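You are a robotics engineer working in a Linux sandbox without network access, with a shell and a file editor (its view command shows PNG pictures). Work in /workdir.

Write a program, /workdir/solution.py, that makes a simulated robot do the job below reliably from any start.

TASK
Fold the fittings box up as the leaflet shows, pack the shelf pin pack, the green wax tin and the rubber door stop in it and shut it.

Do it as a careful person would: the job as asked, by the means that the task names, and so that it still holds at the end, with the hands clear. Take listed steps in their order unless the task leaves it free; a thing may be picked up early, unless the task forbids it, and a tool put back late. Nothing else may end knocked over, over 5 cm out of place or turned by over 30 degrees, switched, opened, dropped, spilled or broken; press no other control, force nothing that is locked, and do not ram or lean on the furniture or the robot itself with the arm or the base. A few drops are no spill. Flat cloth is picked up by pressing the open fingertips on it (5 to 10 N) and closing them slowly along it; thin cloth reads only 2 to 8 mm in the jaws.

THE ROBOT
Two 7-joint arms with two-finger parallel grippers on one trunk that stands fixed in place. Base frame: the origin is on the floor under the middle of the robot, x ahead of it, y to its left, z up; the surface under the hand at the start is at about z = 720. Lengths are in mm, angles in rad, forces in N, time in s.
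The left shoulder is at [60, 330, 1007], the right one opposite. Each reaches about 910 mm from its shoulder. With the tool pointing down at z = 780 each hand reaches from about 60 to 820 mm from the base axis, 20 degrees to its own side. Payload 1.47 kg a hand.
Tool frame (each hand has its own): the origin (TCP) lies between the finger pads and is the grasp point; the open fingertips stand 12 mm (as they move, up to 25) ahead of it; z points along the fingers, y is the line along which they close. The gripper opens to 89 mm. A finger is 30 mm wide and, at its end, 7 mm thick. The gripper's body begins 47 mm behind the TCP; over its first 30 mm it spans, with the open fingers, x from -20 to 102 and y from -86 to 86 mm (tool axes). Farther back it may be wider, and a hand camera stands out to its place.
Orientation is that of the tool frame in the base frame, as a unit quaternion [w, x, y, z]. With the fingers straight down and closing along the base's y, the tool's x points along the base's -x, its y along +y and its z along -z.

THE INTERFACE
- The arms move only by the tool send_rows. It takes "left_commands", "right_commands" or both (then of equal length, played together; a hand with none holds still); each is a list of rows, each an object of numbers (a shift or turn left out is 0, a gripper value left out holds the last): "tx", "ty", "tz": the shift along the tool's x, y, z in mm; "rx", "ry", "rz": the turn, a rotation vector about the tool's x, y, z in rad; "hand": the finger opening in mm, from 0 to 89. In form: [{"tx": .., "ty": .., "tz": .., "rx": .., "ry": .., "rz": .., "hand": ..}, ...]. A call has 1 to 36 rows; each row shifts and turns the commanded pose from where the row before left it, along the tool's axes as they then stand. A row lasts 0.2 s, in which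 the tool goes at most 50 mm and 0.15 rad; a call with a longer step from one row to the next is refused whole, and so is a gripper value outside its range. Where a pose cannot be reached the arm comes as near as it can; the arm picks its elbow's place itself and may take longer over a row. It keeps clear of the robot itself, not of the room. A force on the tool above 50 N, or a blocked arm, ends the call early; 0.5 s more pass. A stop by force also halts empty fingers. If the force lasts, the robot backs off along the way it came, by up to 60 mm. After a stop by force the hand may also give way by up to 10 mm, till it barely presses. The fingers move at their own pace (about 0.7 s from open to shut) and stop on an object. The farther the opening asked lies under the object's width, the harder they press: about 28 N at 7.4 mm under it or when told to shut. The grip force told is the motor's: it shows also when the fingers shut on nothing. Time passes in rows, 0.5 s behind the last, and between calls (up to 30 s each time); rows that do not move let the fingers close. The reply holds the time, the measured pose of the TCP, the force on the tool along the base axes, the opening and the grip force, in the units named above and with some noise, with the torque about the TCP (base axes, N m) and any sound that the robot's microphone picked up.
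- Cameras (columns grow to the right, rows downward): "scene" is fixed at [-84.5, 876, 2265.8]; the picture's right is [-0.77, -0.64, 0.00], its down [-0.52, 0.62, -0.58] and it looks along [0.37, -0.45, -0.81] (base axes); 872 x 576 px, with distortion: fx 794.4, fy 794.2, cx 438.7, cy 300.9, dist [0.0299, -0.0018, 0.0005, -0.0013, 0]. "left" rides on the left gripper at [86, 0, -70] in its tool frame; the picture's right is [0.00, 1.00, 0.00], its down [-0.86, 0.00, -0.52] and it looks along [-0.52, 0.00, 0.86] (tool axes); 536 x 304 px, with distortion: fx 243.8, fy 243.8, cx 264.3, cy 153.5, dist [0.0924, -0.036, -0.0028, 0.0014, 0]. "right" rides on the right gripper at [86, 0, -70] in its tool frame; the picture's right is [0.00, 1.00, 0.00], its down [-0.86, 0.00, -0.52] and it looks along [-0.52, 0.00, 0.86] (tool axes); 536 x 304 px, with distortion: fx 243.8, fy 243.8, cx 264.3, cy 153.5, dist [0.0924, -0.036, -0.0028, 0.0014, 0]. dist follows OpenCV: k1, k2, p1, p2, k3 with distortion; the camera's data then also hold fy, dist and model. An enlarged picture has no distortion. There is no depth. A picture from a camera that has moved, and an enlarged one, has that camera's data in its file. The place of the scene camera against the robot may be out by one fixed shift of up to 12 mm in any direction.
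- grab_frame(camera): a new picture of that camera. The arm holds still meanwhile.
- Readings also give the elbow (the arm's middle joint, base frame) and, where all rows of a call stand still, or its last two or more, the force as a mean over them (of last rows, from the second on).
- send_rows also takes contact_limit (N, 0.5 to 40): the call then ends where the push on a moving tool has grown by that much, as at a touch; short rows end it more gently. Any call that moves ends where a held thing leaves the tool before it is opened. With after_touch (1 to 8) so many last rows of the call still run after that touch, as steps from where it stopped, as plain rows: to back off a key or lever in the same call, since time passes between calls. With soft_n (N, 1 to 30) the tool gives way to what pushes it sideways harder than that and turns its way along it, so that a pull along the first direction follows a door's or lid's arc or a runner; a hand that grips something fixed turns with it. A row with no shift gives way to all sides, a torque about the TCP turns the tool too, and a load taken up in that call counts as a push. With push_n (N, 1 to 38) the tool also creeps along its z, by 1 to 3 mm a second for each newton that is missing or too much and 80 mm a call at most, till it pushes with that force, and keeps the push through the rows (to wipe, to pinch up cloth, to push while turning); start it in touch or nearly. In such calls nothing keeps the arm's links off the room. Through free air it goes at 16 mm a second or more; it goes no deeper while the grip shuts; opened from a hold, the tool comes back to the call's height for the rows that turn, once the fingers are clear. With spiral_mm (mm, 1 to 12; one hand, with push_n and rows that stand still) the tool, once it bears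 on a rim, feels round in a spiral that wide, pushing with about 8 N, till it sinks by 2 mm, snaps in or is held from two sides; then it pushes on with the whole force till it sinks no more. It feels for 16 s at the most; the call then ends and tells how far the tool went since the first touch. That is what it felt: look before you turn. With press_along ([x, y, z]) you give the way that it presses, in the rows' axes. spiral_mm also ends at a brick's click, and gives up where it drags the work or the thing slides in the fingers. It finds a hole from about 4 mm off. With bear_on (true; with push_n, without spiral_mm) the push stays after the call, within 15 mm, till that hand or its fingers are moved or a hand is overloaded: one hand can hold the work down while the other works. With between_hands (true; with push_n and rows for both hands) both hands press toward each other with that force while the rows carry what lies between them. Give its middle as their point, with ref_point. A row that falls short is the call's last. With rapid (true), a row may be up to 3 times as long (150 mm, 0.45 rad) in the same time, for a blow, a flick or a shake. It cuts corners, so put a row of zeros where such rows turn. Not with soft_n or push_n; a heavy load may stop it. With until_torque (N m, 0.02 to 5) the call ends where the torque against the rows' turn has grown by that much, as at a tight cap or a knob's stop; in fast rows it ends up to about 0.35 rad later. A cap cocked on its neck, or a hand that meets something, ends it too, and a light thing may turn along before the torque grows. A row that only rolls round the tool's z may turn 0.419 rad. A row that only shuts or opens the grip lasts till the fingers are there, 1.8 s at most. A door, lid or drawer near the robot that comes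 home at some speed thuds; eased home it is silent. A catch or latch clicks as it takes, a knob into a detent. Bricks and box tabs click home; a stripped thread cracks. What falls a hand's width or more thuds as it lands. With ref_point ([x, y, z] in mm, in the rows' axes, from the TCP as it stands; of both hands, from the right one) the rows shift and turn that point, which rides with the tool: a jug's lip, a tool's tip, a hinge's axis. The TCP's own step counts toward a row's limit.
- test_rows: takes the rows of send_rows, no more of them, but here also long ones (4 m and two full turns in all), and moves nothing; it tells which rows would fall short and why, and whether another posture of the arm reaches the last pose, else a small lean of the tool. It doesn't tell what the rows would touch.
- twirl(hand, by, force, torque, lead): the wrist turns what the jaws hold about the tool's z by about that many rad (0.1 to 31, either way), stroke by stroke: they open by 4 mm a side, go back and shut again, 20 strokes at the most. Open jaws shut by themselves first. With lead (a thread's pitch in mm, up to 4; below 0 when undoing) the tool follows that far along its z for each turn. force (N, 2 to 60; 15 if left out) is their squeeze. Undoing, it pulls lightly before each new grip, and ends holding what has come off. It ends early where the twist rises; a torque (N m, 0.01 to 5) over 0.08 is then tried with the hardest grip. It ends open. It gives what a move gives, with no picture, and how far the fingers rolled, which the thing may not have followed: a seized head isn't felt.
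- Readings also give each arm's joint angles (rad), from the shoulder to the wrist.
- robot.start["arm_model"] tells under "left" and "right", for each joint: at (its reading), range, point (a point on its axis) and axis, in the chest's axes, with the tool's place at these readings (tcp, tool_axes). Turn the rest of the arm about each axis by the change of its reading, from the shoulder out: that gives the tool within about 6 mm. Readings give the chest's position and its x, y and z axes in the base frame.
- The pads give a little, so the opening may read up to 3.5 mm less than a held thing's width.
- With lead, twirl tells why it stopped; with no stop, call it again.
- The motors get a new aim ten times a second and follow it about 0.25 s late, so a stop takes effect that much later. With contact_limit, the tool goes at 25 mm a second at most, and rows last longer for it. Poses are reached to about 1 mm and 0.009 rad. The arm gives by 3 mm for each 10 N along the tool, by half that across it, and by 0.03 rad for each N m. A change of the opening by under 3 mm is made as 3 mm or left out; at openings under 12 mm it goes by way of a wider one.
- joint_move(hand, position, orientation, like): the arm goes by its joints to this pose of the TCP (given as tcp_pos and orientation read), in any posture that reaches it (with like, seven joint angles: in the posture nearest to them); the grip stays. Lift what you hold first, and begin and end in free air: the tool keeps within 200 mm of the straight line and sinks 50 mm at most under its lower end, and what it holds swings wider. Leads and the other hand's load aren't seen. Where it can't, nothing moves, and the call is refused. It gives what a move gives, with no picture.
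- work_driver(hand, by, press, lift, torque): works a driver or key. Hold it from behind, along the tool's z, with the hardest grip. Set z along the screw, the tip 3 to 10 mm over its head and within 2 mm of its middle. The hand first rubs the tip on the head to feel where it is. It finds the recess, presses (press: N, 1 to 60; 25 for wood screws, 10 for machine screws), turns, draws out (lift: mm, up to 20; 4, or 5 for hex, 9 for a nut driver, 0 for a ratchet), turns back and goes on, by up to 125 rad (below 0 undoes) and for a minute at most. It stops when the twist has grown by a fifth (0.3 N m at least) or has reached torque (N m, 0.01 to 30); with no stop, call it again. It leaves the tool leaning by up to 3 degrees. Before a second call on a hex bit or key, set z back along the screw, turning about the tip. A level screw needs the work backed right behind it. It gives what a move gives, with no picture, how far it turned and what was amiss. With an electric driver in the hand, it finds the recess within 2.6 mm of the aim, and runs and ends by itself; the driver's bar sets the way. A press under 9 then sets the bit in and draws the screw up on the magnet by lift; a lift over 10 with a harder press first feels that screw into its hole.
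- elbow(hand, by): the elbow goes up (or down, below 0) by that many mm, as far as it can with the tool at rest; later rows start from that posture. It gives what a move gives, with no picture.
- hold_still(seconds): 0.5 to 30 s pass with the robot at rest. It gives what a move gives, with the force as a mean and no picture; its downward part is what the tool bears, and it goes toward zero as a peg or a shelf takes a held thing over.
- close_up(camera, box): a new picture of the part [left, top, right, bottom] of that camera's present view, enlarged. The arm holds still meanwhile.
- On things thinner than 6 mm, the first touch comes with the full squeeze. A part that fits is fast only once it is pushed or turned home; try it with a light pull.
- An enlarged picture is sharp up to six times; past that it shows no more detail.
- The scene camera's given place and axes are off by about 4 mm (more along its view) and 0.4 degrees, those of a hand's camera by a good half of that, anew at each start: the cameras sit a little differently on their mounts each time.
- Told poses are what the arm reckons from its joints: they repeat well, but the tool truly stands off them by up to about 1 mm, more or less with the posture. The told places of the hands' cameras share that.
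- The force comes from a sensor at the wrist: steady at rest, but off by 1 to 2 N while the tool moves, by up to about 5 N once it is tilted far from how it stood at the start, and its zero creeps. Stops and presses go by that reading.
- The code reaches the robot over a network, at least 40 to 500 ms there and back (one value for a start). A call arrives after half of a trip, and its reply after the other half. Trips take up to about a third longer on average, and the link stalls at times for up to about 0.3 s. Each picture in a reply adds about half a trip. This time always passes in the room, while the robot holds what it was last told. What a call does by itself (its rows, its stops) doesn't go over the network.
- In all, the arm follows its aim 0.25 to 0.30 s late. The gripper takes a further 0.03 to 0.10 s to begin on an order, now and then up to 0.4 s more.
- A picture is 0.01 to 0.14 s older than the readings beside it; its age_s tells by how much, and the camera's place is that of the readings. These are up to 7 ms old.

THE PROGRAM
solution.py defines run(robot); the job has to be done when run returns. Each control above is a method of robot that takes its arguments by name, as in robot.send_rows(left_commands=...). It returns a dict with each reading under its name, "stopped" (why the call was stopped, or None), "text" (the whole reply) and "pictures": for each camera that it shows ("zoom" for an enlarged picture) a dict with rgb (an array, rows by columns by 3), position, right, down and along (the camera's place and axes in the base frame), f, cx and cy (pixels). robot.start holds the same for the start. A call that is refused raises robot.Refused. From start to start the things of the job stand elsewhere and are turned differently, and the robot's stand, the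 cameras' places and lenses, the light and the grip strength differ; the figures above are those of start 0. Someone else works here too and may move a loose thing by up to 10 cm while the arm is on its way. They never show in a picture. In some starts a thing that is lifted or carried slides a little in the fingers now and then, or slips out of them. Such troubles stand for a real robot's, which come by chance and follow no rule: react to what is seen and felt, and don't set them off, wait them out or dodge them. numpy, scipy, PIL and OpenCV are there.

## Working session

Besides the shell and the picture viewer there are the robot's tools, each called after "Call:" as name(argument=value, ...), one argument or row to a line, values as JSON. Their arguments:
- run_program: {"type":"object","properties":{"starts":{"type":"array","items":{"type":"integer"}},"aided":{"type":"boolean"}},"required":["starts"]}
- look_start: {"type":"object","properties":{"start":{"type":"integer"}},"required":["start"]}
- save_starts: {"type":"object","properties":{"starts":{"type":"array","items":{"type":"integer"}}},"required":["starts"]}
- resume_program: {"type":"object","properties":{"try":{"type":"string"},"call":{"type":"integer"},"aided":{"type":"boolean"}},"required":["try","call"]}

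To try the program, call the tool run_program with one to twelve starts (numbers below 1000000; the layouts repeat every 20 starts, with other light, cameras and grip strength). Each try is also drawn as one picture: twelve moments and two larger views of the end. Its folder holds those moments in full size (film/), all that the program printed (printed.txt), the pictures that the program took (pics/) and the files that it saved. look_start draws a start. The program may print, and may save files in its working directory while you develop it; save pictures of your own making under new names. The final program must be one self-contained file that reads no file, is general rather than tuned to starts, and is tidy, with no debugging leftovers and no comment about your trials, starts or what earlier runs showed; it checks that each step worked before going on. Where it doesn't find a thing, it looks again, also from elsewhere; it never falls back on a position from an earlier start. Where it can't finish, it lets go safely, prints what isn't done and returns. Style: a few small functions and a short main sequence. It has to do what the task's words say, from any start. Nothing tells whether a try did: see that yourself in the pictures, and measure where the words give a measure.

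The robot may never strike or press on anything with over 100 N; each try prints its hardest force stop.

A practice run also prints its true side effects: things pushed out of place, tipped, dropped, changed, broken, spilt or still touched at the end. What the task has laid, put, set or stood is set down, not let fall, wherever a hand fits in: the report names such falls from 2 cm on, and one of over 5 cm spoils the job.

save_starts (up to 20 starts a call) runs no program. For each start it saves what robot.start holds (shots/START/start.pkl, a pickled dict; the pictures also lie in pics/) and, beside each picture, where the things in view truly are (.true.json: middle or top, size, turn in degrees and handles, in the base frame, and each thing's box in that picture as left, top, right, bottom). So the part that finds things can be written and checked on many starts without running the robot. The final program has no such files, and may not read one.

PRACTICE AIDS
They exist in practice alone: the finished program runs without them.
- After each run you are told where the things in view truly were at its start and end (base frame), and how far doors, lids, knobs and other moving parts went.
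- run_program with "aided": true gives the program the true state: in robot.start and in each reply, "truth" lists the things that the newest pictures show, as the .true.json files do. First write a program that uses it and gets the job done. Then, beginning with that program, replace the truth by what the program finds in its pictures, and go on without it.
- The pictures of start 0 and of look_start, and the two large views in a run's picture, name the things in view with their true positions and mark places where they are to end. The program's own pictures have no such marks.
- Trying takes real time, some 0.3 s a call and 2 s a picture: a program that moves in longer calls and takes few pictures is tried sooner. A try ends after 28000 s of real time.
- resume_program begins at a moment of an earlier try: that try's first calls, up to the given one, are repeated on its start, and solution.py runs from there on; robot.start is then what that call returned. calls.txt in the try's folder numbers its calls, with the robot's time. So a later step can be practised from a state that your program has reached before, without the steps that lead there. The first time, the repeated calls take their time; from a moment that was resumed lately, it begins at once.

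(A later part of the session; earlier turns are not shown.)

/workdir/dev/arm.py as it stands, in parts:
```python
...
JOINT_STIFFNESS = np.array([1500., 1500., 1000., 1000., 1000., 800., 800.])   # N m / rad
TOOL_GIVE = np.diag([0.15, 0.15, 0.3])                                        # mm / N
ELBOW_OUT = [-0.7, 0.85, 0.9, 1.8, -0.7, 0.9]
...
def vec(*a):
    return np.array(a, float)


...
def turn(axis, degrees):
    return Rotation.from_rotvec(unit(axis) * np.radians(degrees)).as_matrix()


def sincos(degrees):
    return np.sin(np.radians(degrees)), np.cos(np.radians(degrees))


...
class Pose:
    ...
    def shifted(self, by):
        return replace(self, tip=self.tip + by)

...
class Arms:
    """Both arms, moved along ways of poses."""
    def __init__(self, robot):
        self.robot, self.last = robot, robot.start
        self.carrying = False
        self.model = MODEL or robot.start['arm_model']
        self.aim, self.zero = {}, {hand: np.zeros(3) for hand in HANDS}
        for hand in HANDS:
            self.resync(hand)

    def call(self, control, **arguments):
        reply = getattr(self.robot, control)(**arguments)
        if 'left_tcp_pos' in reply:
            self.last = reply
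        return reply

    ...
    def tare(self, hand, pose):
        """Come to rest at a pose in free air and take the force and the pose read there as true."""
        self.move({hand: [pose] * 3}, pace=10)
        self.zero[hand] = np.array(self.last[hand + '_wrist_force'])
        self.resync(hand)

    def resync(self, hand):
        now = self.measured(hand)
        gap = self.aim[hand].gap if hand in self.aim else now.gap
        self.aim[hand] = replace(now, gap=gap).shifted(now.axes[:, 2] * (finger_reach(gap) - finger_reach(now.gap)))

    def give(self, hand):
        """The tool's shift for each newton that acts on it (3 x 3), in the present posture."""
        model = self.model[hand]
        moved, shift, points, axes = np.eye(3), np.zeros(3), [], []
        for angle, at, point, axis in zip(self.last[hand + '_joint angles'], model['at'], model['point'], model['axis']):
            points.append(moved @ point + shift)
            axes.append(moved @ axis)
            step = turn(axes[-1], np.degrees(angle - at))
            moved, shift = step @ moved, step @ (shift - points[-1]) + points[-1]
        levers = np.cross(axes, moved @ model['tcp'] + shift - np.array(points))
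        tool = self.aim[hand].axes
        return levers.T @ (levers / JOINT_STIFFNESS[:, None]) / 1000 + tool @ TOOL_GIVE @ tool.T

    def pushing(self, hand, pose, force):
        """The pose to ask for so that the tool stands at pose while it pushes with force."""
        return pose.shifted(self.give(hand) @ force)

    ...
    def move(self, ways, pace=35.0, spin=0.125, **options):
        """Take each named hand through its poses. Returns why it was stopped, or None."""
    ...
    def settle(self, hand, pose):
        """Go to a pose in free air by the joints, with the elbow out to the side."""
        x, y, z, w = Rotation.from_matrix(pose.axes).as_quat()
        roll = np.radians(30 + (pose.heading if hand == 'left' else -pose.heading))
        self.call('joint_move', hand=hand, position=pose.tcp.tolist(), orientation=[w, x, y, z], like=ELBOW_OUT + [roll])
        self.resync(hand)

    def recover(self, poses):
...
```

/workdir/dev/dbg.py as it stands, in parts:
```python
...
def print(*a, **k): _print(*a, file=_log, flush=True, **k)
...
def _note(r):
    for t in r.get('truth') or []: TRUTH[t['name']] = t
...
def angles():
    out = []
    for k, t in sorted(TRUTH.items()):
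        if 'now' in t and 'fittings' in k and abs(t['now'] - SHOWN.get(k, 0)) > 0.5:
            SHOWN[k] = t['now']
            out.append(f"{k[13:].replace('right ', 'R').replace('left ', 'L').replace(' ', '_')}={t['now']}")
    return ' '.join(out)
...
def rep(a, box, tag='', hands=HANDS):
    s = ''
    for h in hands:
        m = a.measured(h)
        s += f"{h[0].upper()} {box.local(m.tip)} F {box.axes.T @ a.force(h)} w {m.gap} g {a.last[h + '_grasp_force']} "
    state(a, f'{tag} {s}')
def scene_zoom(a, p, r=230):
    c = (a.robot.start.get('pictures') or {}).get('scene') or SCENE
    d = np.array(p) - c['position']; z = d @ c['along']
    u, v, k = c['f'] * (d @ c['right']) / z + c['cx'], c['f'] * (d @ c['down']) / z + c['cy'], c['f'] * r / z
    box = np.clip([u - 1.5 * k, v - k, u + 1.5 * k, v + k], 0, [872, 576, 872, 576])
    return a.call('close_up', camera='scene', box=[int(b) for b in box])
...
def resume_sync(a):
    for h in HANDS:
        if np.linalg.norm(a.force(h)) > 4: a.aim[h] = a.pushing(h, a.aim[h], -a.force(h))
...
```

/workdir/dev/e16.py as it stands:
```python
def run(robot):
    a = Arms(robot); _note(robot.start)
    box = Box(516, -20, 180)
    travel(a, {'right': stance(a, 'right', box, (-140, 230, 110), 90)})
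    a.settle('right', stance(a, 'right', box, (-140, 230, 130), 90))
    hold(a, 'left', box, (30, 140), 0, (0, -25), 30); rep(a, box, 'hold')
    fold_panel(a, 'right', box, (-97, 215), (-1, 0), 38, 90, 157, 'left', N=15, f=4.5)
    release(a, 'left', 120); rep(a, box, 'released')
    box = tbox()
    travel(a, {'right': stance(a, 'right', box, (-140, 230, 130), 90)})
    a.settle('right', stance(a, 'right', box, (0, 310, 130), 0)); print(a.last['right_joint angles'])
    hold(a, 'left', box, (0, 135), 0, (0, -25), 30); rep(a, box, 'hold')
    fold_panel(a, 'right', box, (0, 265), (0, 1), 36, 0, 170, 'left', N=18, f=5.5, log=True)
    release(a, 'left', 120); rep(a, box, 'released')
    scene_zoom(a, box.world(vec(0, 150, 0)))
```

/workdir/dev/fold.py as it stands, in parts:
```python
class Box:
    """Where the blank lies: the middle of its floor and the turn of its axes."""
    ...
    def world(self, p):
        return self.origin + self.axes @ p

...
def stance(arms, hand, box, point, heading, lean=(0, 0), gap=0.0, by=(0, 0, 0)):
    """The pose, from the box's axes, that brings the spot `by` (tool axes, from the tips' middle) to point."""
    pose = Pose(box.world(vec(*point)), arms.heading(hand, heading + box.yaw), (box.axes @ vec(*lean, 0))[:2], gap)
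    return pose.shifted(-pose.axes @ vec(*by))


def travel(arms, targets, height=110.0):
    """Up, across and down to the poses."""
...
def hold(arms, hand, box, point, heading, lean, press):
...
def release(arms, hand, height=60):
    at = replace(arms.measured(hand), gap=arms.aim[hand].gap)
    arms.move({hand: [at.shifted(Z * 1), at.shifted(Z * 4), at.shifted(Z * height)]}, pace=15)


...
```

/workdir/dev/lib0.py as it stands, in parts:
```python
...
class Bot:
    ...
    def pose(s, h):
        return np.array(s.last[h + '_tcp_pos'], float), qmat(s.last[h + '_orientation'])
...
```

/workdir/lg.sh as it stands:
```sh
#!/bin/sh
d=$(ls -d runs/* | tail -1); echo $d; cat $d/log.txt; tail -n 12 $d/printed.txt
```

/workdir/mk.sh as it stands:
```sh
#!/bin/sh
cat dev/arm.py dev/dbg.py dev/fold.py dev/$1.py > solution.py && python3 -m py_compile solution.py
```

```bash
cd /workdir && ./lg.sh | cut -c1-250; tail -2 $(ls -d runs/* | tail -1)/calls.txt; ls $(ls -d runs/* | tail -1)/pics
```

```text
runs/048_start1
[0.065, -0.014, -0.017, 2.346, 0.003, 0.808, 1.614]
hold L [-19.6 -70.5  48.7] F [-0.4 -0.5 27.1] w 0.0 g 21.4 R [ 30.1 289.5 130.1] F [0.2 0.4 0.1] w 0.0 g 20.9  [7] t 577.8 box [516.0, -20.0, 721.0] -180.0 0 | front_wall=90.1 inner_wall=90.6 Lback_ear=89.9 Llid_wing=87.5 Lside=89.6 lid_flap=85.0 Rba
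press L [-19.7 -70.6  48.6] F [-0.2 -0.9 27.2] w 0.0 g 20.7 R [ 30.5 281.1   2.5] F [-0.4  5.8  0.1] w 0.0 g 22.0  [10] t 583.7 box [516.0, -20.0, 721.0] -180.0 0 | lid_flap=91.7
3 L [-19.7 -70.6  48.6] F [-0.1 -0.7 27.2] w 0.0 g 20.5 R [ 30.8 281.2  11.9] F [-0.   6.7 -0.2] w 0.0 g 21.7  [11] t 585.0 box [516.0, -20.0, 721.0] -180.0 0 | back_wall=1.3 lid=2.0 lid_flap=92.5
6 L [-19.7 -70.5  48.6] F [ 0.1 -1.  27.6] w 0.0 g 20.5 R [ 30.8 280.1  22. ] F [0.6 5.3 0.3] w 0.0 g 22.1  [12] t 586.2 box [516.0, -20.0, 721.0] -180.0 0 | back_wall=3.2 lid=3.7
10 L [-19.7 -70.5  48.6] F [-0.2 -0.8 26.9] w 0.0 g 21.2 R [ 30.7 277.8  34.9] F [0.9 4.8 0.7] w 0.0 g 22.0  [13] t 587.7 box [516.0, -20.0, 721.0] -180.0 0 | back_wall=5.4 lid=6.1
15 L [-19.7 -70.5  48.6] F [-0.3 -0.6 27. ] w 0.0 g 20.9 R [ 30.8 274.2  49.4] F [0.3 5.6 0.8] w 0.0 g 22.0  [14] t 589.2 box [516.0, -20.0, 721.0] -180.0 0 | back_wall=7.8 lid=8.8
20 L [-19.7 -70.5  48.6] F [-0.4 -0.7 27. ] w 0.0 g 20.9 R [ 30.9 270.1  62.8] F [0.7 6.6 1.4] w 0.0 g 21.9  [15] t 590.7 box [516.0, -20.0, 721.0] -180.0 0 | back_wall=10.1 lid=11.4
30 L [-19.7 -70.5  48.6] F [-0.3 -0.6 27. ] w 0.0 g 20.4 R [ 30.9 256.8  88.6] F [0.7 6.5 2.5] w 0.0 g 22.1  [16] t 592.6 box [516.0, -20.0, 721.0] -180.0 0 | back_wall=11.7 lid=20.9
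40 L [-19.7 -70.5  48.6] F [-0.3 -0.7 27.1] w 0.0 g 20.3 R [ 30.9 237.3 111.4] F [0.8 3.7 1.7] w 0.0 g 21.9  [17] t 594.5 box [516.0, -20.0, 721.0] -180.0 0 | lid=33.7
50 L [-19.7 -70.5  48.6] F [-0.4 -0.8 27.1] w 0.0 g 21.0 R [ 30.3 208.1 127.4] F [1.1 3.4 3. ] w 0.0 g 21.7  [18] t 596.6 box [516.0, -20.0, 721.0] -180.0 0 | back_wall=3.5 lid=56.7
60 L [-19.7 -70.6  48.6] F [-0.4 -0.7 26.8] w 0.0 g 21.2 R [ 29.9 176.  137.2] F [4.  3.3 6.8] w 0.0 g 22.0  [19] t 598.7 box [516.0, -20.0, 721.0] -180.0 0 | back_wall=-0.0 lid=74.1
70 L [-19.7 -70.7  48.6] F [-0.7 -0.6 26.5] w 0.0 g 20.8 R [ 29.9 144.2 141.5] F [ 6.1  2.3 13. ] w 0.0 g 21.8  [20] t 600.6 box [516.0, -20.0, 721.0] -180.0 0 | lid=87.1
80 L [-19.7 -70.8  48.6] F [-0.6 -0.8 26.6] w 0.0 g 21.4 R [ 29.4 112.7 139.4] F [ 5.1 -1.1 14.4] w 0.0 g 21.5  [21] t 602.5 box [516.0, -20.0, 721.0] -180.0 0 | lid=99.8
90 L [-19.7 -70.5  48.6] F [-0.1 -0.6 27.1] w 0.0 g 20.8 R [ 29.7  91.9 121.6] F [-0.   1.7  1.2] w 0.0 g 22.0  [22] t 604.4 box [516.0, -20.0, 721.0] -180.0 0 | back_wall=8.0 Lback_ear=135.6 Llid_wing=97.4 lid=103.6 Rback_ear=124.0 Rlid_wing=102.1
10 L [-19.7 -70.9  48.6] F [-0.3 -1.3 27.4] w 0.0 g 21.2 R [ 30.5  76.8 120.7] F [0.5 2.6 0. ] w 0.0 g 21.6  [24] t 606.4 box [516.0, -20.0, 722.0] -180.0 1 | back_wall=12.6 Lback_ear=147.0 Llid_wing=99.8 lid=105.6 Rback_ear=125.3 Rlid_wing=111.3
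20 L [-19.7 -70.6  48.6] F [-0.2 -0.7 27.1] w 0.0 g 20.7 R [ 30.3  62.7 117.1] F [0.2 1.9 0.3] w 0.0 g 21.9  [25] t 607.9 box [516.0, -20.0, 722.0] -180.0 0 | back_wall=13.2 Lback_ear=154.7 Llid_wing=101.9 lid=111.4 Rback_ear=136.4 Rlid_wing=113.9
30 L [-19.7 -70.5  48.6] F [-0.3 -0.7 27.1] w 0.0 g 20.9 R [ 30.4  50.3 112.3] F [0.2 1.9 0.1] w 0.0 g 22.1  [26] t 609.3 box [516.0, -20.0, 721.0] -180.0 0 | back_wall=12.3 Lback_ear=161.7 lid=117.7 Rback_ear=147.6
40 L [-19.7 -70.5  48.6] F [-0.2 -0.9 27. ] w 0.0 g 21.1 R [ 30.5  38.5 104.7] F [0.5 1.2 0.4] w 0.0 g 21.9  [27] t 610.8 box [516.0, -20.0, 721.0] -180.0 0 | back_wall=10.6 Lback_ear=165.9 lid=124.9 Rback_ear=154.3 Rlid_wing=113.3
50 L [-19.7 -70.5  48.6] F [-0.3 -0.8 27. ] w 0.0 g 21.0 R [29.8 27.7 96.3] F [0.6 1.  2.7] w 0.0 g 22.3  [28] t 612.3 box [516.0, -20.0, 721.0] -180.0 0 | back_wall=14.2 Lback_ear=168.3 lid=127.7 Rback_ear=159.8
60 L [-19.7 -70.5  48.6] F [-0.3 -0.8 27.1] w 0.0 g 21.0 R [29.  18.7 86. ] F [-0.5  0.6  3.2] w 0.0 g 22.4  [29] t 613.8 box [516.0, -20.0, 721.0] -180.0 0 | back_wall=21.1 Lback_ear=170.6 Rback_ear=165.5 Rlid_wing=111.2
65 L [-19.7 -70.5  48.6] F [-0.4 -0.9 27.1] w 0.0 g 20.5 R [28.9 14.8 79.9] F [0.1 0.4 3.4] w 0.0 g 22.2  [30] t 615.1 box [516.0, -20.0, 721.0] -180.0 0 | back_wall=25.0 Lback_ear=171.9 Rback_ear=169.0 Rlid_wing=108.5
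70 L [-19.7 -70.5  48.6] F [-0.2 -0.8 27.1] w 0.0 g 21.3 R [29.4 11.8 75.1] F [0.4 0.3 4.5] w 0.0 g 22.1  [31] t 616.4 box [516.0, -20.0, 721.0] -180.0 0 | back_wall=28.1 Rback_ear=170.8 Rlid_wing=107.8
75 L [-19.7 -70.6  48.6] F [-0.4 -0.8 27. ] w 0.0 g 20.6 R [28.9  8.1 70.4] F [ 1.9 -0.2  8. ] w 0.0 g 22.3  [32] t 617.7 box [516.0, -20.0, 721.0] -180.0 0 | back_wall=30.8 Llid_wing=105.2 Rback_ear=172.0
80 L [-19.7 -70.7  48.6] F [-0.6 -0.9 26.6] w 0.0 g 20.5 R [28.9  5.4 66.5] F [ 3.5  0.2 13.1] w 0.0 g 22.3  [33] t 619.0 box [516.0, -20.0, 721.0] -180.0 0 | back_wall=32.9 Llid_wing=110.5 lid=128.3 Rlid_wing=110.8
284 619.2 s close_up
285 619.4 s close_up
330_zoom.json
330_zoom.png
341_zoom.json
341_zoom.png
342_zoom.json
342_zoom.png
```

```bash
cd /workdir && python3 - <<'EOF'
s=open('dev/arm.py').read()
old=s[s.index("    def give(self, hand):"):s.index("    def pushing(self")]
new='''    def kinematics(self, hand, joints):
        """The TCP, the tool's axes and the 6 x 7 Jacobian at these joint angles."""
        model = self.model[hand]
        moved, shift, points, axes = np.eye(3), np.zeros(3), [], []
        for angle, at, point, axis in zip(joints, model['at'], model['point'], model['axis']):
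            points.append(moved @ point + shift)
            axes.append(moved @ axis)
            step = turn(axes[-1], np.degrees(angle - at))
            moved, shift = step @ moved, step @ (shift - points[-1]) + points[-1]
        tcp = moved @ model['tcp'] + shift
        jacobian = np.c_[np.cross(axes, tcp - np.array(points)), axes].T
        return tcp + self.last['chest position'], moved @ np.transpose(model['tool_axes']), jacobian

    def posture(self, hand, pose):
        """Joint angles for a pose, with the elbow out to the side, away from where the shoulder locks."""
        roll = np.radians(30 + (pose.heading if hand == 'left' else -pose.heading))
        joints, scale = vec(*ELBOW_OUT, roll), vec(300, 300, 300, 1, 1, 1)
        for _ in range(40):
            tcp, axes, jacobian = self.kinematics(hand, joints)
            miss = np.r_[pose.tcp - tcp, Rotation.from_matrix(pose.axes @ axes.T).as_rotvec()] / scale
            joints += np.linalg.pinv(jacobian / scale[:, None], 1e-3) @ miss * min(1, 0.2 / (np.linalg.norm(miss) + 1e-9))
        return joints

    def give(self, hand):
        """The tool's shift for each newton that acts on it (3 x 3), in the present posture."""
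        levers = self.kinematics(hand, self.last[hand + '_joint angles'])[2][:3]
        tool = self.aim[hand].axes
        return levers / JOINT_STIFFNESS @ levers.T / 1000 + tool @ TOOL_GIVE @ tool.T

'''
s=s.replace(old,new)
old=s[s.index("        roll = np.radians(30 + (pose.heading if hand == 'left' else -pose.heading))\n        self.call('joint_move'"):s.index("        self.resync(hand)\n\n    def recover")]
s=s.replace(old,"""        self.call('joint_move', hand=hand, position=pose.tcp.tolist(), orientation=[w, x, y, z],
                  like=self.posture(hand, pose).tolist())
""")
open('dev/arm.py','w').write(s)
EOF
cat > dev/e18.py <<'EOF'
def run(robot):
    a = Arms(robot); _note(robot.start)
    box = Box(516, -20, 180)
    h = 'right'
    travel(a, {h: stance(a, h, box, (0, 310, 130), 0)})
    def wing(t, gap, back=0, pull=0):
        R = turn(X, t)
        p = stance(a, h, box, vec(97, 76.5, 1.5) + R @ vec(0, 100, 16.5), 270, (0, 55 - t), gap)
        return a.pushing(h, p.shifted(-p.axes[:, 2] * back), box.axes @ R @ Y * pull)
    print(np.round(a.posture(h, wing(0, 40, 150)), 2).tolist())
    a.settle(h, wing(0, 40, 100).shifted(Z * 50)); print(a.last['right_joint angles'])
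    hold(a, 'left', box, (-40, -70.5, 48), 0, (0, -30), 28); rep(a, box, 'hold')
    a.move({h: [wing(0, 40, 60)] * 3})
    a.tare(h, wing(0, 40))
    a.move({h: [wing(0, 0)] * 5}); rep(a, box, 'pinch')
    for t in (5, 10, 20, 30, 45, 60, 75, 85, 90):
        a.move({h: [wing(t, 0, 0, 3)] * 2}, pace=8, spin=0.08); rep(a, box, t)
    print(a.last['right_joint angles'])
    scene_zoom(a, box.world(vec(0, 50, 50)))
    a.move({h: [wing(t, 0) for t in (75, 60, 50)] + [wing(50, 40)] * 4 + [wing(50, 40, 70), wing(50, 40, 70).shifted(Z * 100)]}, pace=12); rep(a, box, 'off')
EOF
./mk.sh e18
```

```text
(no output)
```

Call:
resume_program(
  try="046_start1",
  call=250,
  aided=true,
)

```text
start 1: the program ran to its end; ended at 605 s after 21 calls; force stops 0; side effects: fb box front is still touched; fb box roll is still touched; picture: runs/049_start1/film.png
truly, at the start (base frame, mm): fittings box middle [538.0, -135.0, 722.0], turned -157.0 degrees; shelf pin pack middle [634.0, 244.0, 733.0], turned 9.0 degrees; fittings box inside top [539.0, -136.0, 723.0], turned -157.0 degrees; green wax tin middle [458.0, 93.0, 732.0], turned -17.0 degrees; rubber door stop middle [559.0, 119.0, 735.0], turned -4.0 degrees; fittings box right side middle [424.0, -184.0, 722.0], turned to -0.0 degrees (shut 90.0, open 0.0); fittings box inner wall middle [478.0, 3.0, 722.0], turned to 0.0 degrees (shut 90.0, open 0.0); watch cushion middle [433.0, 370.0, 737.0], turned -90.0 degrees; fittings box right front ear middle [384.0, -91.0, 722.0], turned to -0.0 degrees (shut 90.0, open 0.0); fittings box right back ear middle [464.0, -275.0, 722.0], turned to 0.0 degrees (shut 90.0, open 0.0); watch cushion middle [513.0, 370.0, 737.0], turned -90.0 degrees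; fittings box wall top middle [488.0, -20.0, 722.0], turned to 0.0 degrees (shut 90.0, open 0.0); fittings box front wall middle [498.0, -44.0, 722.0], turned to -0.0 degrees (shut 90.0, open 0.0); fittings box back wall middle [577.0, -226.0, 722.0], turned to -0.1 degrees (shut 90.0, open 0.0); watch cushion middle [593.0, 370.0, 737.0], turned -90.0 degrees; fittings box left front ear middle [611.0, 8.0, 722.0], turned to -0.0 degrees (shut 90.0, open 0.0)
truly, at the end (base frame, mm): fittings box middle [517.0, -20.0, 721.0], turned -180.0 degrees; shelf pin pack middle [562.0, -19.0, 736.0], turned 1.0 degrees; fittings box inside top [517.0, -22.0, 723.0], turned -180.0 degrees; green wax tin middle [473.0, 7.0, 735.0], turned 74.0 degrees; rubber door stop middle [471.0, -51.0, 738.0], turned 86.0 degrees; fittings box wall top middle [516.0, 53.0, 767.0], turned to 88.6 degrees (shut 90.0, open 0.0); fittings box front wall middle [516.0, 56.0, 744.0], turned to 90.5 degrees (shut 90.0, open 0.0); fittings box inner wall middle [516.0, 49.0, 744.0], turned to 90.5 degrees (shut 90.0, open 0.0); fittings box left side middle [618.0, -19.0, 744.0], turned to 89.6 degrees (shut 90.0, open 0.0); fittings box left back ear middle [593.0, -93.0, 744.0], turned to 89.9 degrees (shut 90.0, open 0.0); fittings box right side middle [415.0, -21.0, 744.0], turned to 89.6 degrees (shut 90.0, open 0.0); fittings box back wall middle [517.0, -115.0, 735.0], turned to 35.7 degrees (shut 90.0, open 0.0); fittings box right back ear middle [441.0, -94.0, 744.0], turned to 89.7 degrees (shut 90.0, open 0.0); fittings box right lid wing middle [421.0, -185.0, 804.0], turned to 90.5 degrees (shut 90.0, open 0.0); fittings box lid flap middle [518.0, -242.0, 845.0], turned to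 85.0 degrees (shut 90.0, open 0.0); fittings box lid middle [518.0, -192.0, 788.0], turned to -1.1 degrees (shut 90.0, open 0.0)
truly, parts that move: fittings box right side turns from 90 (shut) to 0 (open) degrees: -0 at the start, -0 to 89.6 on the way, 89.6 at the end; fittings box inner wall turns from 90 (shut) to 0 (open) degrees: 0 at the start, 0 to 90.6 on the way, 90.5 at the end; fittings box right front ear turns from 90 (shut) to 0 (open) degrees: -0 at the start, -0 to -0 on the way, -0 at the end; fittings box right back ear turns from 90 (shut) to 0 (open) degrees: 0 at the start, 0 to 89.7 on the way, 89.7 at the end; fittings box wall top turns from 90 (shut) to 0 (open) degrees: 0 at the start, 0 to 88.6 on the way, 88.6 at the end; fittings box front wall turns from 90 (shut) to 0 (open) degrees: -0 at the start, -0 to 90.5 on the way, 90.5 at the end; fittings box back wall turns from 90 (shut) to 0 (open) degrees: -0.1 at the start, -0.1 to 89.4 on the way, 35.7 at the end; fittings box left front ear turns from 90 (shut) to 0 (open) degrees: -0 at the start, -0 to -0 on the way, -0 at the end
```

```bash
cd /workdir && ./lg.sh | cut -c1-250; tail -2 $(ls -d runs/* | tail -1)/calls.txt; ls $(ls -d runs/* | tail -1)/pics
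```

```text
runs/049_start1
[-1.88, 1.13, 1.39, 2.41, -0.29, 0.97, -1.72]
[-1.869, 1.131, 1.464, 2.489, -0.272, 0.899, -1.63]
hold L [-39.9 -69.2  48.5] F [-0.6 -0.1 27.6] w 0.0 g 20.8 R [ 97.2 258.  125.4] F [2.2 1.8 0.3] w 0.0 g 20.8  [7] t 578.7 box [516.0, -20.0, 721.0] -180.0 0 | front_wall=90.4 inner_wall=90.6 Lback_ear=89.9 Llid_wing=87.5 Lside=89.6 lid_flap=85.0 Rba
pinch L [-39.9 -69.3  48.5] F [-0.6 -0.2 27.6] w 0.0 g 20.9 R [ 96.9 175.9  17.7] F [-0.3 -0.9  0.7] w 2.8 g 24.1  [10] t 584.4 box [516.0, -20.0, 721.0] -180.0 0 | Rlid_wing=90.1
5 L [-39.9 -69.4  48.5] F [-0.4 -0.4 27.6] w 0.0 g 21.1 R [ 97.  174.2  26. ] F [ 0.3 -2.8 -2. ] w 2.8 g 24.6  [11] t 585.7 box [516.0, -20.0, 722.0] -180.0 0 | back_wall=4.1 lid=0.7
10 L [-39.9 -69.6  48.5] F [-0.4 -0.5 27.6] w 0.0 g 20.8 R [ 96.5 172.4  34.4] F [ 1.  -0.7 -1.5] w 2.8 g 24.8  [12] t 587.0 box [517.0, -21.0, 722.0] -180.0 1 | back_wall=6.8 lid=2.7 Rlid_wing=90.7
20 L [-40.1 -70.5  48.6] F [ 0.4 -2.2 28.5] w 0.0 g 21.2 R [ 96.3 166.3  50.9] F [ 1.6  1.1 -1.7] w 2.8 g 25.1  [13] t 588.5 box [517.0, -21.0, 724.0] -179.0 2 | back_wall=11.9 lid=6.3
30 L [-40.2 -70.8  48.6] F [ 0.5 -3.1 28.8] w 0.0 g 20.8 R [ 96.2 157.6  65.5] F [ 1.6  4.3 -1.3] w 2.8 g 25.0  [14] t 590.0 box [517.0, -21.0, 725.0] -179.0 2 | back_wall=20.2 lid=7.7
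45 L [-40.3 -70.2  48.6] F [-0.3 -1.9 28.2] w 0.0 g 20.8 R [ 96.5 137.9  84. ] F [-1.3  3.5 -1.3] w 2.8 g 25.0  [15] t 592.0 box [517.0, -20.0, 724.0] -180.0 2 | back_wall=40.5 lid=3.5 Rback_ear=85.4
60 L [-40.2 -70.1  48.7] F [-0.5 -1.5 28. ] w 0.0 g 20.9 R [ 95.9 114.   96.9] F [-1.4  2.1 -1.2] w 2.8 g 25.0  [16] t 593.9 box [517.0, -20.0, 723.0] -180.0 1 | back_wall=57.5 lid=1.8 Rback_ear=87.1
75 L [-40.3 -69.9  48.6] F [ 0.  -1.  28.2] w 0.0 g 21.3 R [ 95.7  86.9 103.1] F [-2.1  1.2 -1.1] w 2.8 g 25.2  [17] t 595.8 box [517.0, -20.0, 722.0] -180.0 1 | back_wall=74.1 lid=1.1 Rback_ear=88.4
85 L [-40.3 -69.8  48.6] F [-0.9 -0.3 27.4] w 0.0 g 20.3 R [ 95.5  68.9 103.2] F [-2.3  1.6 -0.8] w 2.8 g 24.2  [18] t 597.3 box [517.0, -20.0, 722.0] -180.0 0 | back_wall=84.8 lid=0.4 Rback_ear=89.2
90 L [-40.3 -69.8  48.6] F [-0.5 -0.5 27.7] w 0.0 g 21.0 R [ 95.5  60.1 102.3] F [-2.4  1.3 -1. ] w 2.8 g 25.3  [19] t 598.6 box [517.0, -20.0, 722.0] -180.0 0 | back_wall=89.4 lid=1.0
[0.099, 0.628, 0.883, 1.82, -0.771, 1.564, -0.272]
off L [-40.3 -69.6  48.6] F [-0.6 -0.4 27.6] w 0.0 g 20.9 R [ 96.  133.2 259.2] F [-2.  -1.1 -0.1] w 39.9 g 0.1  [21] t 605.3 box [517.0, -20.0, 721.0] -180.0 0 | back_wall=35.7 lid=-1.1
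270 598.7 s close_up
271 605.3 s send_rows
327_zoom.json
327_zoom.png
```

```bash
cd /workdir && cat > dev/e19.py <<'EOF'
def run(robot):
    a = Arms(robot); _note(robot.start); resume_sync(a)
    a.aim['left'].gap = 0
    box = Box(517, -20, 180)
    h = 'right'
    U = box.axes @ Y
    def at(y, z, lean=0, push=0, down=0, nrm=(1, 0)):
        s, c = sincos(lean)
        return a.pushing(h, stance(a, h, box, (30, y + 3.5 * nrm[0] + 12 * c - 3.5 * s, z + 3.5 * nrm[1] - 12 * s - 3.5 * c + 1.5), 90, (0, lean)), -U * push - Z * down)
    def first(t):
        s, c = sincos(t)
        if t <= 65: return at(76.5 + 190 * c + 1.5 * s + 25 * 0.27 * -1, 1.5 + 190 * s - 25, 15, 1)
        r = np.interp(t, [65, 90], [160, 128])
        return at(76.5 + r * c + 1.5 * s, 1.5 + r * s, 15, 1.5)
    def second(t):
        s, c = sincos(t)
        return at(76.5 - 80 * s + 1.5 * c, 46.2 + 80 * c + 1.5 * s, 15, 3 * c + 1, 3 * s, (c, s))
    a.settle(h, at(270, 200, 15)); a.move({h: [replace(a.aim[h], gap=0), at(270, 80, 15)]}); print(a.last['right_joint angles'])
    a.tare(h, at(270, 80, 15)); rep(a, box, 'start')
    for t in (30, 40, 50, 60, 65, 75, 85, 90):
        a.move({h: [first(t)] * 2}, pace=6); rep(a, box, t)
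    for t in (10, 20, 30, 40, 50, 60, 65, 70, 75, 80):
        a.move({h: [second(t)] * 2}, pace=5); rep(a, box, t)
    scene_zoom(a, box.world(vec(0, 0, 50)), 150)
    a.call('close_up', camera='left', box=[130, 100, 400, 304])
EOF
./mk.sh e19
```

```text
(no output)
```

Call:
resume_program(
  try="049_start1",
  call=271,
  aided=true,
)

```text
start 1: the program ran to its end; ended at 642 s after 23 calls; force stops 1, the hardest at 59 N; side effects: fb box roll is still touched; fb box lid is still touched; fb box flap is still touched; picture: runs/050_start1/film.png
truly, at the start (base frame, mm): fittings box middle [538.0, -135.0, 722.0], turned -157.0 degrees; shelf pin pack middle [634.0, 244.0, 733.0], turned 9.0 degrees; fittings box inside top [539.0, -136.0, 723.0], turned -157.0 degrees; green wax tin middle [458.0, 93.0, 732.0], turned -17.0 degrees; rubber door stop middle [559.0, 119.0, 735.0], turned -4.0 degrees; fittings box right side middle [424.0, -184.0, 722.0], turned to -0.0 degrees (shut 90.0, open 0.0); fittings box inner wall middle [478.0, 3.0, 722.0], turned to 0.0 degrees (shut 90.0, open 0.0); watch cushion middle [433.0, 370.0, 737.0], turned -90.0 degrees; fittings box right front ear middle [384.0, -91.0, 722.0], turned to -0.0 degrees (shut 90.0, open 0.0); fittings box right back ear middle [464.0, -275.0, 722.0], turned to 0.0 degrees (shut 90.0, open 0.0); watch cushion middle [513.0, 370.0, 737.0], turned -90.0 degrees; fittings box wall top middle [488.0, -20.0, 722.0], turned to 0.0 degrees (shut 90.0, open 0.0); fittings box front wall middle [498.0, -44.0, 722.0], turned to -0.0 degrees (shut 90.0, open 0.0); fittings box back wall middle [577.0, -226.0, 722.0], turned to -0.1 degrees (shut 90.0, open 0.0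); watch cushion middle [593.0, 370.0, 737.0], turned -90.0 degrees; fittings box left front ear middle [611.0, 8.0, 722.0], turned to -0.0 degrees (shut 90.0, open 0.0)
truly, at the end (base frame, mm): fittings box middle [517.0, -19.0, 721.0], turned -180.0 degrees; shelf pin pack middle [563.0, -18.0, 736.0], turned 1.0 degrees; fittings box lid middle [517.0, -30.0, 798.0], turned to 62.8 degrees (shut 90.0, open 0.0); fittings box wall top middle [517.0, 55.0, 766.0], turned to 92.2 degrees (shut 90.0, open 0.0); fittings box lid flap middle [517.0, 43.0, 814.0], turned to 85.5 degrees (shut 90.0, open 0.0); fittings box front wall middle [517.0, 58.0, 744.0], turned to 89.4 degrees (shut 90.0, open 0.0); fittings box inner wall middle [517.0, 51.0, 744.0], turned to 86.8 degrees (shut 90.0, open 0.0); fittings box right lid wing middle [420.0, -20.0, 784.0], turned to 90.5 degrees (shut 90.0, open 0.0); fittings box back wall middle [517.0, -95.0, 744.0], turned to 91.1 degrees (shut 90.0, open 0.0); fittings box left lid wing middle [615.0, -20.0, 784.0], turned to 87.5 degrees (shut 90.0, open 0.0); fittings box right back ear middle [441.0, -86.0, 744.0], turned to 102.9 degrees (shut 90.0, open 0.0); fittings box right side middle [416.0, -19.0, 744.0], turned to 89.6 degrees (shut 90.0, open 0.0); fittings box left side middle [619.0, -19.0, 744.0], turned to 89.6 degrees (shut 90.0, open 0.0); box leaflet middle [851.0, 189.0, 846.0], turned -85.0 degrees; watch cushion middle [513.0, 370.0, 737.0], turned -90.0 degrees; ring pad middle [673.0, 370.0, 735.0], turned -90.0 degrees
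truly, parts that move: fittings box right side turns from 90 (shut) to 0 (open) degrees: -0 at the start, -0 to 89.6 on the way, 89.6 at the end; fittings box inner wall turns from 90 (shut) to 0 (open) degrees: 0 at the start, 0 to 90.6 on the way, 86.8 at the end; fittings box right front ear turns from 90 (shut) to 0 (open) degrees: -0 at the start, -0 to 89.6 on the way, 89.6 at the end; fittings box right back ear turns from 90 (shut) to 0 (open) degrees: 0 at the start, 0 to 103.5 on the way, 102.9 at the end; fittings box wall top turns from 90 (shut) to 0 (open) degrees: 0 at the start, 0 to 92.2 on the way, 92.2 at the end; fittings box front wall turns from 90 (shut) to 0 (open) degrees: -0 at the start, -0 to 90.5 on the way, 89.4 at the end; fittings box back wall turns from 90 (shut) to 0 (open) degrees: -0.1 at the start, -0.1 to 91.1 on the way, 91.1 at the end; fittings box left front ear turns from 90 (shut) to 0 (open) degrees: -0 at the start, -0 to -0 on the way, -0 at the end
```

```bash
cd /workdir && ./lg.sh | cut -c1-250; tail -2 $(ls -d runs/* | tail -1)/calls.txt; ls $(ls -d runs/* | tail -1)/pics
```

```text
runs/050_start1
[-1.354, 0.466, 1.293, 2.37, -0.291, 0.686, 1.716]
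start L [-39.3 -69.8  48.6] F [-0.6 -0.8 27.7] w 0.0 g 21.1 R [ 30.5 284.2  75.1] F [0. 0. 0.] w 0.0 g 22.3  [3] t 612.2 box [517.0, -20.0, 721.0] -180.0 0 | back_wall=35.7 front_wall=90.4 inner_wall=90.5 Lback_ear=89.9 Llid_wing=87.5 Lside=89.6 lid=
30 L [-39.3 -69.7  48.6] F [-0.5 -0.7 27.6] w 0.0 g 20.8 R [ 29.7 249.1  66.8] F [-0.1 -0.1  0. ] w 0.0 g 22.5  [4] t 614.5 box [517.0, -20.0, 721.0] -180.0 0 | 
40 L [-39.3 -69.7  48.6] F [-0.6 -0.6 27.6] w 0.0 g 20.4 R [ 29.3 229.8  94.4] F [ 0.   0.  -0.1] w 0.0 g 22.5  [5] t 616.6 box [517.0, -20.0, 721.0] -180.0 0 | back_wall=40.6 lid=-0.4
50 L [-39.3 -69.7  48.6] F [-0.5 -0.7 27.6] w 0.0 g 21.0 R [ 29.9 207.3 117.5] F [ 0.1  0.2 -0.2] w 0.0 g 22.9  [6] t 618.7 box [517.0, -20.0, 721.0] -180.0 0 | back_wall=49.4 lid=1.0
60 L [-39.3 -69.7  48.6] F [-0.6 -0.6 27.5] w 0.0 g 20.7 R [ 30.  180.  136.5] F [ 0.2  0.3 -0.3] w 0.0 g 23.0  [7] t 620.8 box [517.0, -20.0, 721.0] -180.0 0 | back_wall=58.5 lid=2.4
65 L [-39.3 -69.7  48.6] F [-0.6 -0.6 27.6] w 0.0 g 20.5 R [ 29.7 164.9 144.4] F [ 0.1  0.4 -0.1] w 0.0 g 21.9  [8] t 622.3 box [517.0, -20.0, 721.0] -180.0 0 | back_wall=63.2 lid=3.1
75 L [-39.3 -69.7  48.6] F [-0.6 -0.8 27.7] w 0.0 g 20.7 R [ 29.5 130.1 139.4] F [-0.   0.5 -0.3] w 0.0 g 23.0  [9] t 624.4 box [517.0, -20.0, 721.0] -180.0 0 | back_wall=72.5 lid=4.5
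85 L [-39.3 -69.7  48.6] F [-0.5 -0.8 27.6] w 0.0 g 20.6 R [ 30.1 103.5 131.1] F [-0.1  0.8  0.1] w 0.0 g 22.3  [10] t 626.3 box [517.0, -20.0, 721.0] -180.0 0 | back_wall=82.2 lid=5.1
90 L [-39.3 -69.7  48.6] F [-0.5 -0.6 27.7] w 0.0 g 20.6 R [ 29.8  91.1 125. ] F [-0.2  0.8  0.3] w 0.0 g 22.5  [11] t 627.8 box [517.0, -20.0, 721.0] -180.0 0 | back_wall=87.2 lid=5.7
10 L [-39.2 -69.7  48.6] F [-0.5 -0.6 27.6] w 0.0 g 21.1 R [ 30.4  76.7 121. ] F [-0.7  1.6  0.3] w 0.0 g 22.6  [12] t 629.5 box [517.0, -20.0, 722.0] -180.0 0 | back_wall=90.6 lid=10.8
20 L [-39.2 -69.8  48.6] F [-0.6 -0.7 27.8] w 0.0 g 21.2 R [ 30.8  63.1 118.3] F [ 0.1  1.9 -0.1] w 0.0 g 22.0  [13] t 631.0 box [517.0, -20.0, 722.0] -180.0 0 | lid=20.7
30 L [-39.2 -69.7  48.6] F [-0.5 -0.7 27.6] w 0.0 g 20.8 R [ 29.9  50.1 113.2] F [0.1 1.9 0.2] w 0.0 g 21.7  [14] t 632.5 box [517.0, -20.0, 722.0] -180.0 0 | lid=30.5
40 L [-39.2 -69.7  48.6] F [-0.5 -0.9 27.6] w 0.0 g 20.5 R [ 30.6  38.8 105.5] F [0.1 1.4 0.7] w 0.0 g 22.3  [15] t 634.0 box [517.0, -20.0, 721.0] -180.0 0 | lid=40.2
50 L [-39.2 -69.7  48.6] F [-0.4 -0.7 27.7] w 0.0 g 21.2 R [30.3 28.1 95.9] F [0.3 1.6 0.5] w 0.0 g 22.3  [16] t 635.5 box [517.0, -20.0, 721.0] -180.0 0 | lid=50.3
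60 L [-39.2 -69.7  48.6] F [-0.3 -0.8 28. ] w 0.0 g 20.8 R [30.2 19.7 85.1] F [-0.2  1.2  0.8] w 0.0 g 22.1  [17] t 636.9 box [517.0, -20.0, 721.0] -180.0 0 | lid=59.8
65 L [-39.2 -70.2  48.6] F [-0.5 -1.7 27.7] w 0.0 g 21.6 R [31.  16.8 80.5] F [2.5 3.8 5.7] w 0.0 g 22.1  [18] t 638.2 box [517.0, -20.0, 721.0] -180.0 0 | lid=63.3
70 L [-39.8 -70.6  48.5] F [-0.7 -2.5 26.9] w 0.0 g 20.4 R [30.9 16.5 79.9] F [ 8.2 13.2 20.5] w 0.0 g 22.0  [19] t 639.5 box [517.0, -20.0, 721.0] -180.0 0 | front_wall=89.3 Lback_ear=92.5 lid_flap=84.1 Rback_ear=92.6
75 L [-39.8 -70.6  48.3] F [-1.3 -2.8 25.7] w 0.0 g 20.5 R [30.7 15.9 79.6] F [14.4 21.9 35.7] w 0.0 g 22.4  [20] t 640.8 box [517.0, -20.0, 721.0] -180.0 0 | inner_wall=88.0 Lback_ear=102.3 Rback_ear=102.4 wall_top=91.1
STOP stopped in row 2 (right hand): the force on the tool passed its limit at 59 N (the readings are from after the stop); the commanded pose is now the measured one
80 L [-40.1 -71.4  49.4] F [ 1.7 -2.2  5. ] w 0.0 g 20.8 R [29.6 15.1 80.5] F [2.  3.4 5.7] w 0.0 g 22.4  [21] t 641.9 box [517.0, -19.0, 721.0] -180.0 0 | inner_wall=86.8 Lback_ear=103.5 lid_flap=85.2 Rback_ear=103.5 wall_top=92.2
293 642.0 s close_up
294 642.3 s close_up
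352_zoom.json
352_zoom.png
353_zoom.json
353_zoom.png
```

View /workdir/runs/050_start1/pics/352_zoom.png

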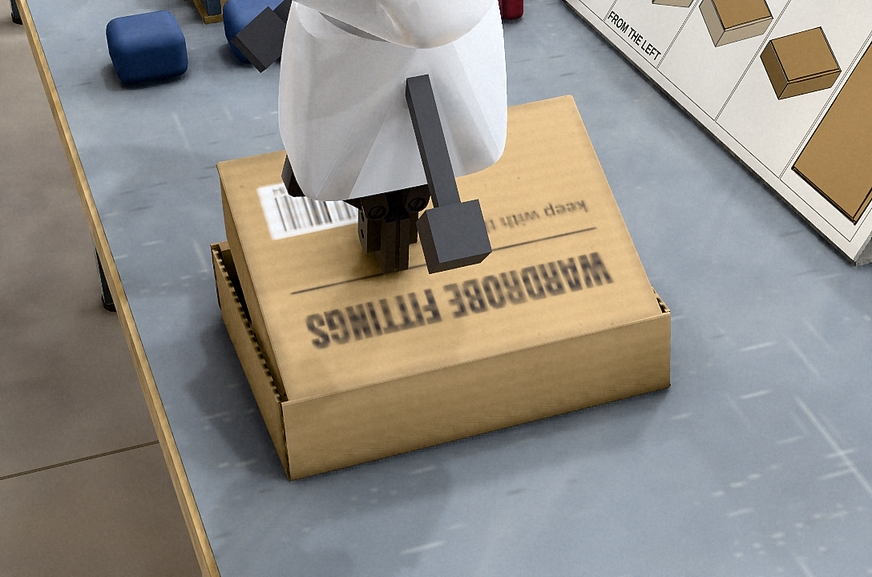

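View /workdir/runs/050_start1/film.png

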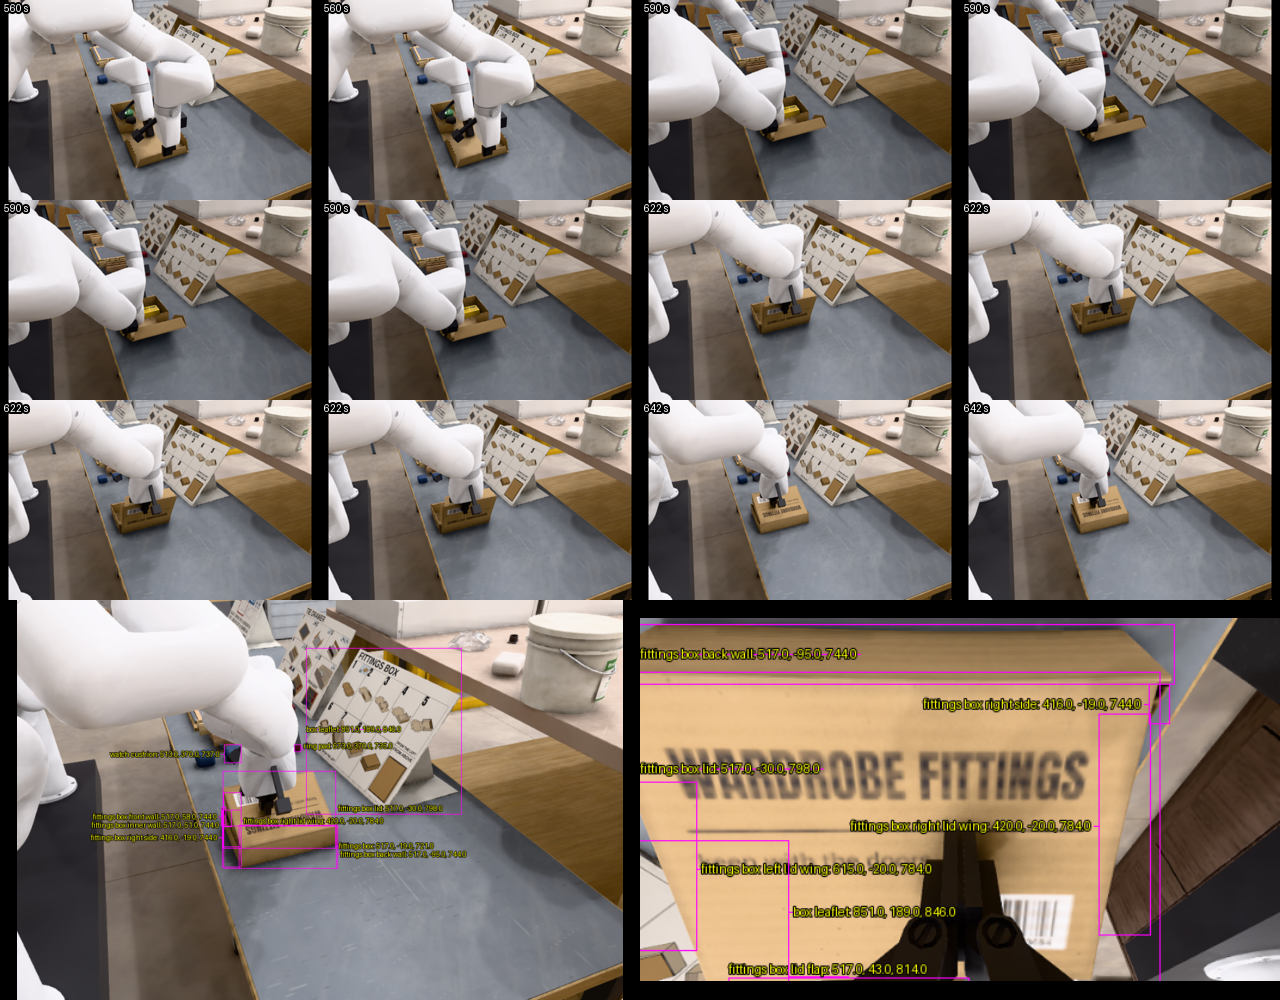

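```bash
cd /workdir && cat > dev/e19.py <<'EOF'
def run(robot):
    a = Arms(robot); _note(robot.start); resume_sync(a)
    a.aim['left'].gap = 0
    box = Box(517, -20, 180)
    h = 'right'
    U = box.axes @ Y
    def at(y, z, lean=0, push=0, down=0, nrm=(1, 0)):
        s, c = sincos(lean)
        return a.pushing(h, stance(a, h, box, (30, y + 3.5 * nrm[0] + 12 * c - 3.5 * s, z + 3.5 * nrm[1] - 12 * s - 3.5 * c + 1.5), 90, (0, lean)), -U * push - Z * down)
    def second(t):
        s, c = sincos(t)
        return at(76.5 - 80 * s + 1.5 * c, 46.2 + 80 * c + 1.5 * s, 15, 1.8 * c, 1.8 * s, (c, s))
    def tuck(y, z): return stance(a, 'left', box, (-40, y - 4, z - 4), 0, (0, -45))
    a.move({h: [second(55)] * 2}, pace=5); rep(a, box, 55)
    release(a, 'left', 8); a.move({'left': [tuck(-95, 68)] * 2}, pace=8); rep(a, box, 'free')
    for t in (60, 65, 70):
        a.move({h: [second(t)] * 2}, pace=5); rep(a, box, t)
    for y in (-75, -68, -61):
        a.move({'left': [tuck(y, 68)] * 2}, pace=3); rep(a, box, y)
    for t, y, z in ((73, -61, 64), (76, -62, 61), (80, -63, 60)):
        a.move({h: [second(t)] * 2, 'left': [tuck(y, z)] * 2}, pace=2); rep(a, box, t)
    a.move({'left': [tuck(-100, 70)] * 2}, pace=5); rep(a, box, 'away')
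    for t in (84, 87, 90, 92):
        a.move({h: [second(t)] * 2}, pace=2); rep(a, box, t)
    for F in (10, 20):
        a.move({h: [a.pushing(h, second(90), -Z * F)] * 3}, pace=2); rep(a, box, F)
    release(a, h, 3); rep(a, box, 'released')
    release(a, h, 100); rep(a, box, 'released')
    a.call('hold_still', seconds=20); rep(a, box, 'later')
    scene_zoom(a, box.world(vec(0, 0, 50)), 150)
    a.call('close_up', camera='left', box=[130, 100, 400, 304])
EOF
./mk.sh e19
```

```text
(no output)
```

Call:
resume_program(
  try="050_start1",
  call=287,
  aided=true,
)

```text
start 1: the program ran to its end; ended at 690 s after 24 calls; force stops 0; side effects: fb box lid is still touched; picture: runs/051_start1/film.png
truly, at the start (base frame, mm): fittings box middle [538.0, -135.0, 722.0], turned -157.0 degrees; shelf pin pack middle [634.0, 244.0, 733.0], turned 9.0 degrees; fittings box inside top [539.0, -136.0, 723.0], turned -157.0 degrees; green wax tin middle [458.0, 93.0, 732.0], turned -17.0 degrees; rubber door stop middle [559.0, 119.0, 735.0], turned -4.0 degrees; fittings box right side middle [424.0, -184.0, 722.0], turned to -0.0 degrees (shut 90.0, open 0.0); fittings box inner wall middle [478.0, 3.0, 722.0], turned to 0.0 degrees (shut 90.0, open 0.0); watch cushion middle [433.0, 370.0, 737.0], turned -90.0 degrees; fittings box right front ear middle [384.0, -91.0, 722.0], turned to -0.0 degrees (shut 90.0, open 0.0); fittings box right back ear middle [464.0, -275.0, 722.0], turned to 0.0 degrees (shut 90.0, open 0.0); watch cushion middle [513.0, 370.0, 737.0], turned -90.0 degrees; fittings box wall top middle [488.0, -20.0, 722.0], turned to 0.0 degrees (shut 90.0, open 0.0); fittings box front wall middle [498.0, -44.0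, 722.0], turned to -0.0 degrees (shut 90.0, open 0.0); fittings box back wall middle [577.0, -226.0, 722.0], turned to -0.1 degrees (shut 90.0, open 0.0); watch cushion middle [593.0, 370.0, 737.0], turned -90.0 degrees; fittings box left front ear middle [611.0, 8.0, 722.0], turned to -0.0 degrees (shut 90.0, open 0.0)
truly, at the end (base frame, mm): fittings box middle [517.0, -19.0, 721.0], turned -180.0 degrees; shelf pin pack middle [563.0, -18.0, 736.0], turned 0.0 degrees; fittings box inside top [517.0, -20.0, 723.0], turned -180.0 degrees; green wax tin middle [473.0, 9.0, 735.0], turned 74.0 degrees; rubber door stop middle [471.0, -50.0, 738.0], turned 86.0 degrees; fittings box lid flap middle [517.0, -6.0, 859.0], turned to 100.0 degrees (shut 90.0, open 0.0); fittings box wall top middle [517.0, 55.0, 767.0], turned to 88.6 degrees (shut 90.0, open 0.0); fittings box front wall middle [517.0, 58.0, 744.0], turned to 89.3 degrees (shut 90.0, open 0.0); fittings box inner wall middle [517.0, 51.0, 745.0], turned to 90.5 degrees (shut 90.0, open 0.0); fittings box lid middle [517.0, -64.0, 819.0], turned to 59.5 degrees (shut 90.0, open 0.0); fittings box right lid wing middle [420.0, -49.0, 810.0], turned to 90.5 degrees (shut 90.0, open 0.0); fittings box left side middle [618.0, -18.0, 744.0], turned to 89.6 degrees (shut 90.0, open 0.0); fittings box left lid wing middle [615.0, -49.0, 810.0], turned to 87.6 degrees (shut 90.0, open 0.0); fittings box right side middle [415.0, -19.0, 744.0], turned to 89.6 degrees (shut 90.0, open 0.0); fittings box right back ear middle [441.0, -92.0, 744.0], turned to 89.0 degrees (shut 90.0, open 0.0); fittings box back wall middle [517.0, -103.0, 743.0], turned to 70.6 degrees (shut 90.0, open 0.0)
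truly, parts that move: fittings box right side turns from 90 (shut) to 0 (open) degrees: -0 at the start, -0 to 89.6 on the way, 89.6 at the end; fittings box inner wall turns from 90 (shut) to 0 (open) degrees: 0 at the start, 0 to 90.5 on the way, 90.5 at the end; fittings box right front ear turns from 90 (shut) to 0 (open) degrees: -0 at the start, -0 to 89.6 on the way, 89.6 at the end; fittings box right back ear turns from 90 (shut) to 0 (open) degrees: 0 at the start, 0 to 91.5 on the way, 89 at the end; fittings box wall top turns from 90 (shut) to 0 (open) degrees: 0 at the start, 0 to 88.7 on the way, 88.6 at the end; fittings box front wall turns from 90 (shut) to 0 (open) degrees: -0 at the start, -0 to 90.5 on the way, 89.3 at the end; fittings box back wall turns from 90 (shut) to 0 (open) degrees: -0.1 at the start, -0.1 to 90.7 on the way, 70.6 at the end; fittings box left front ear turns from 90 (shut) to 0 (open) degrees: -0 at the start, -0 to -0 on the way, -0 at the end
```

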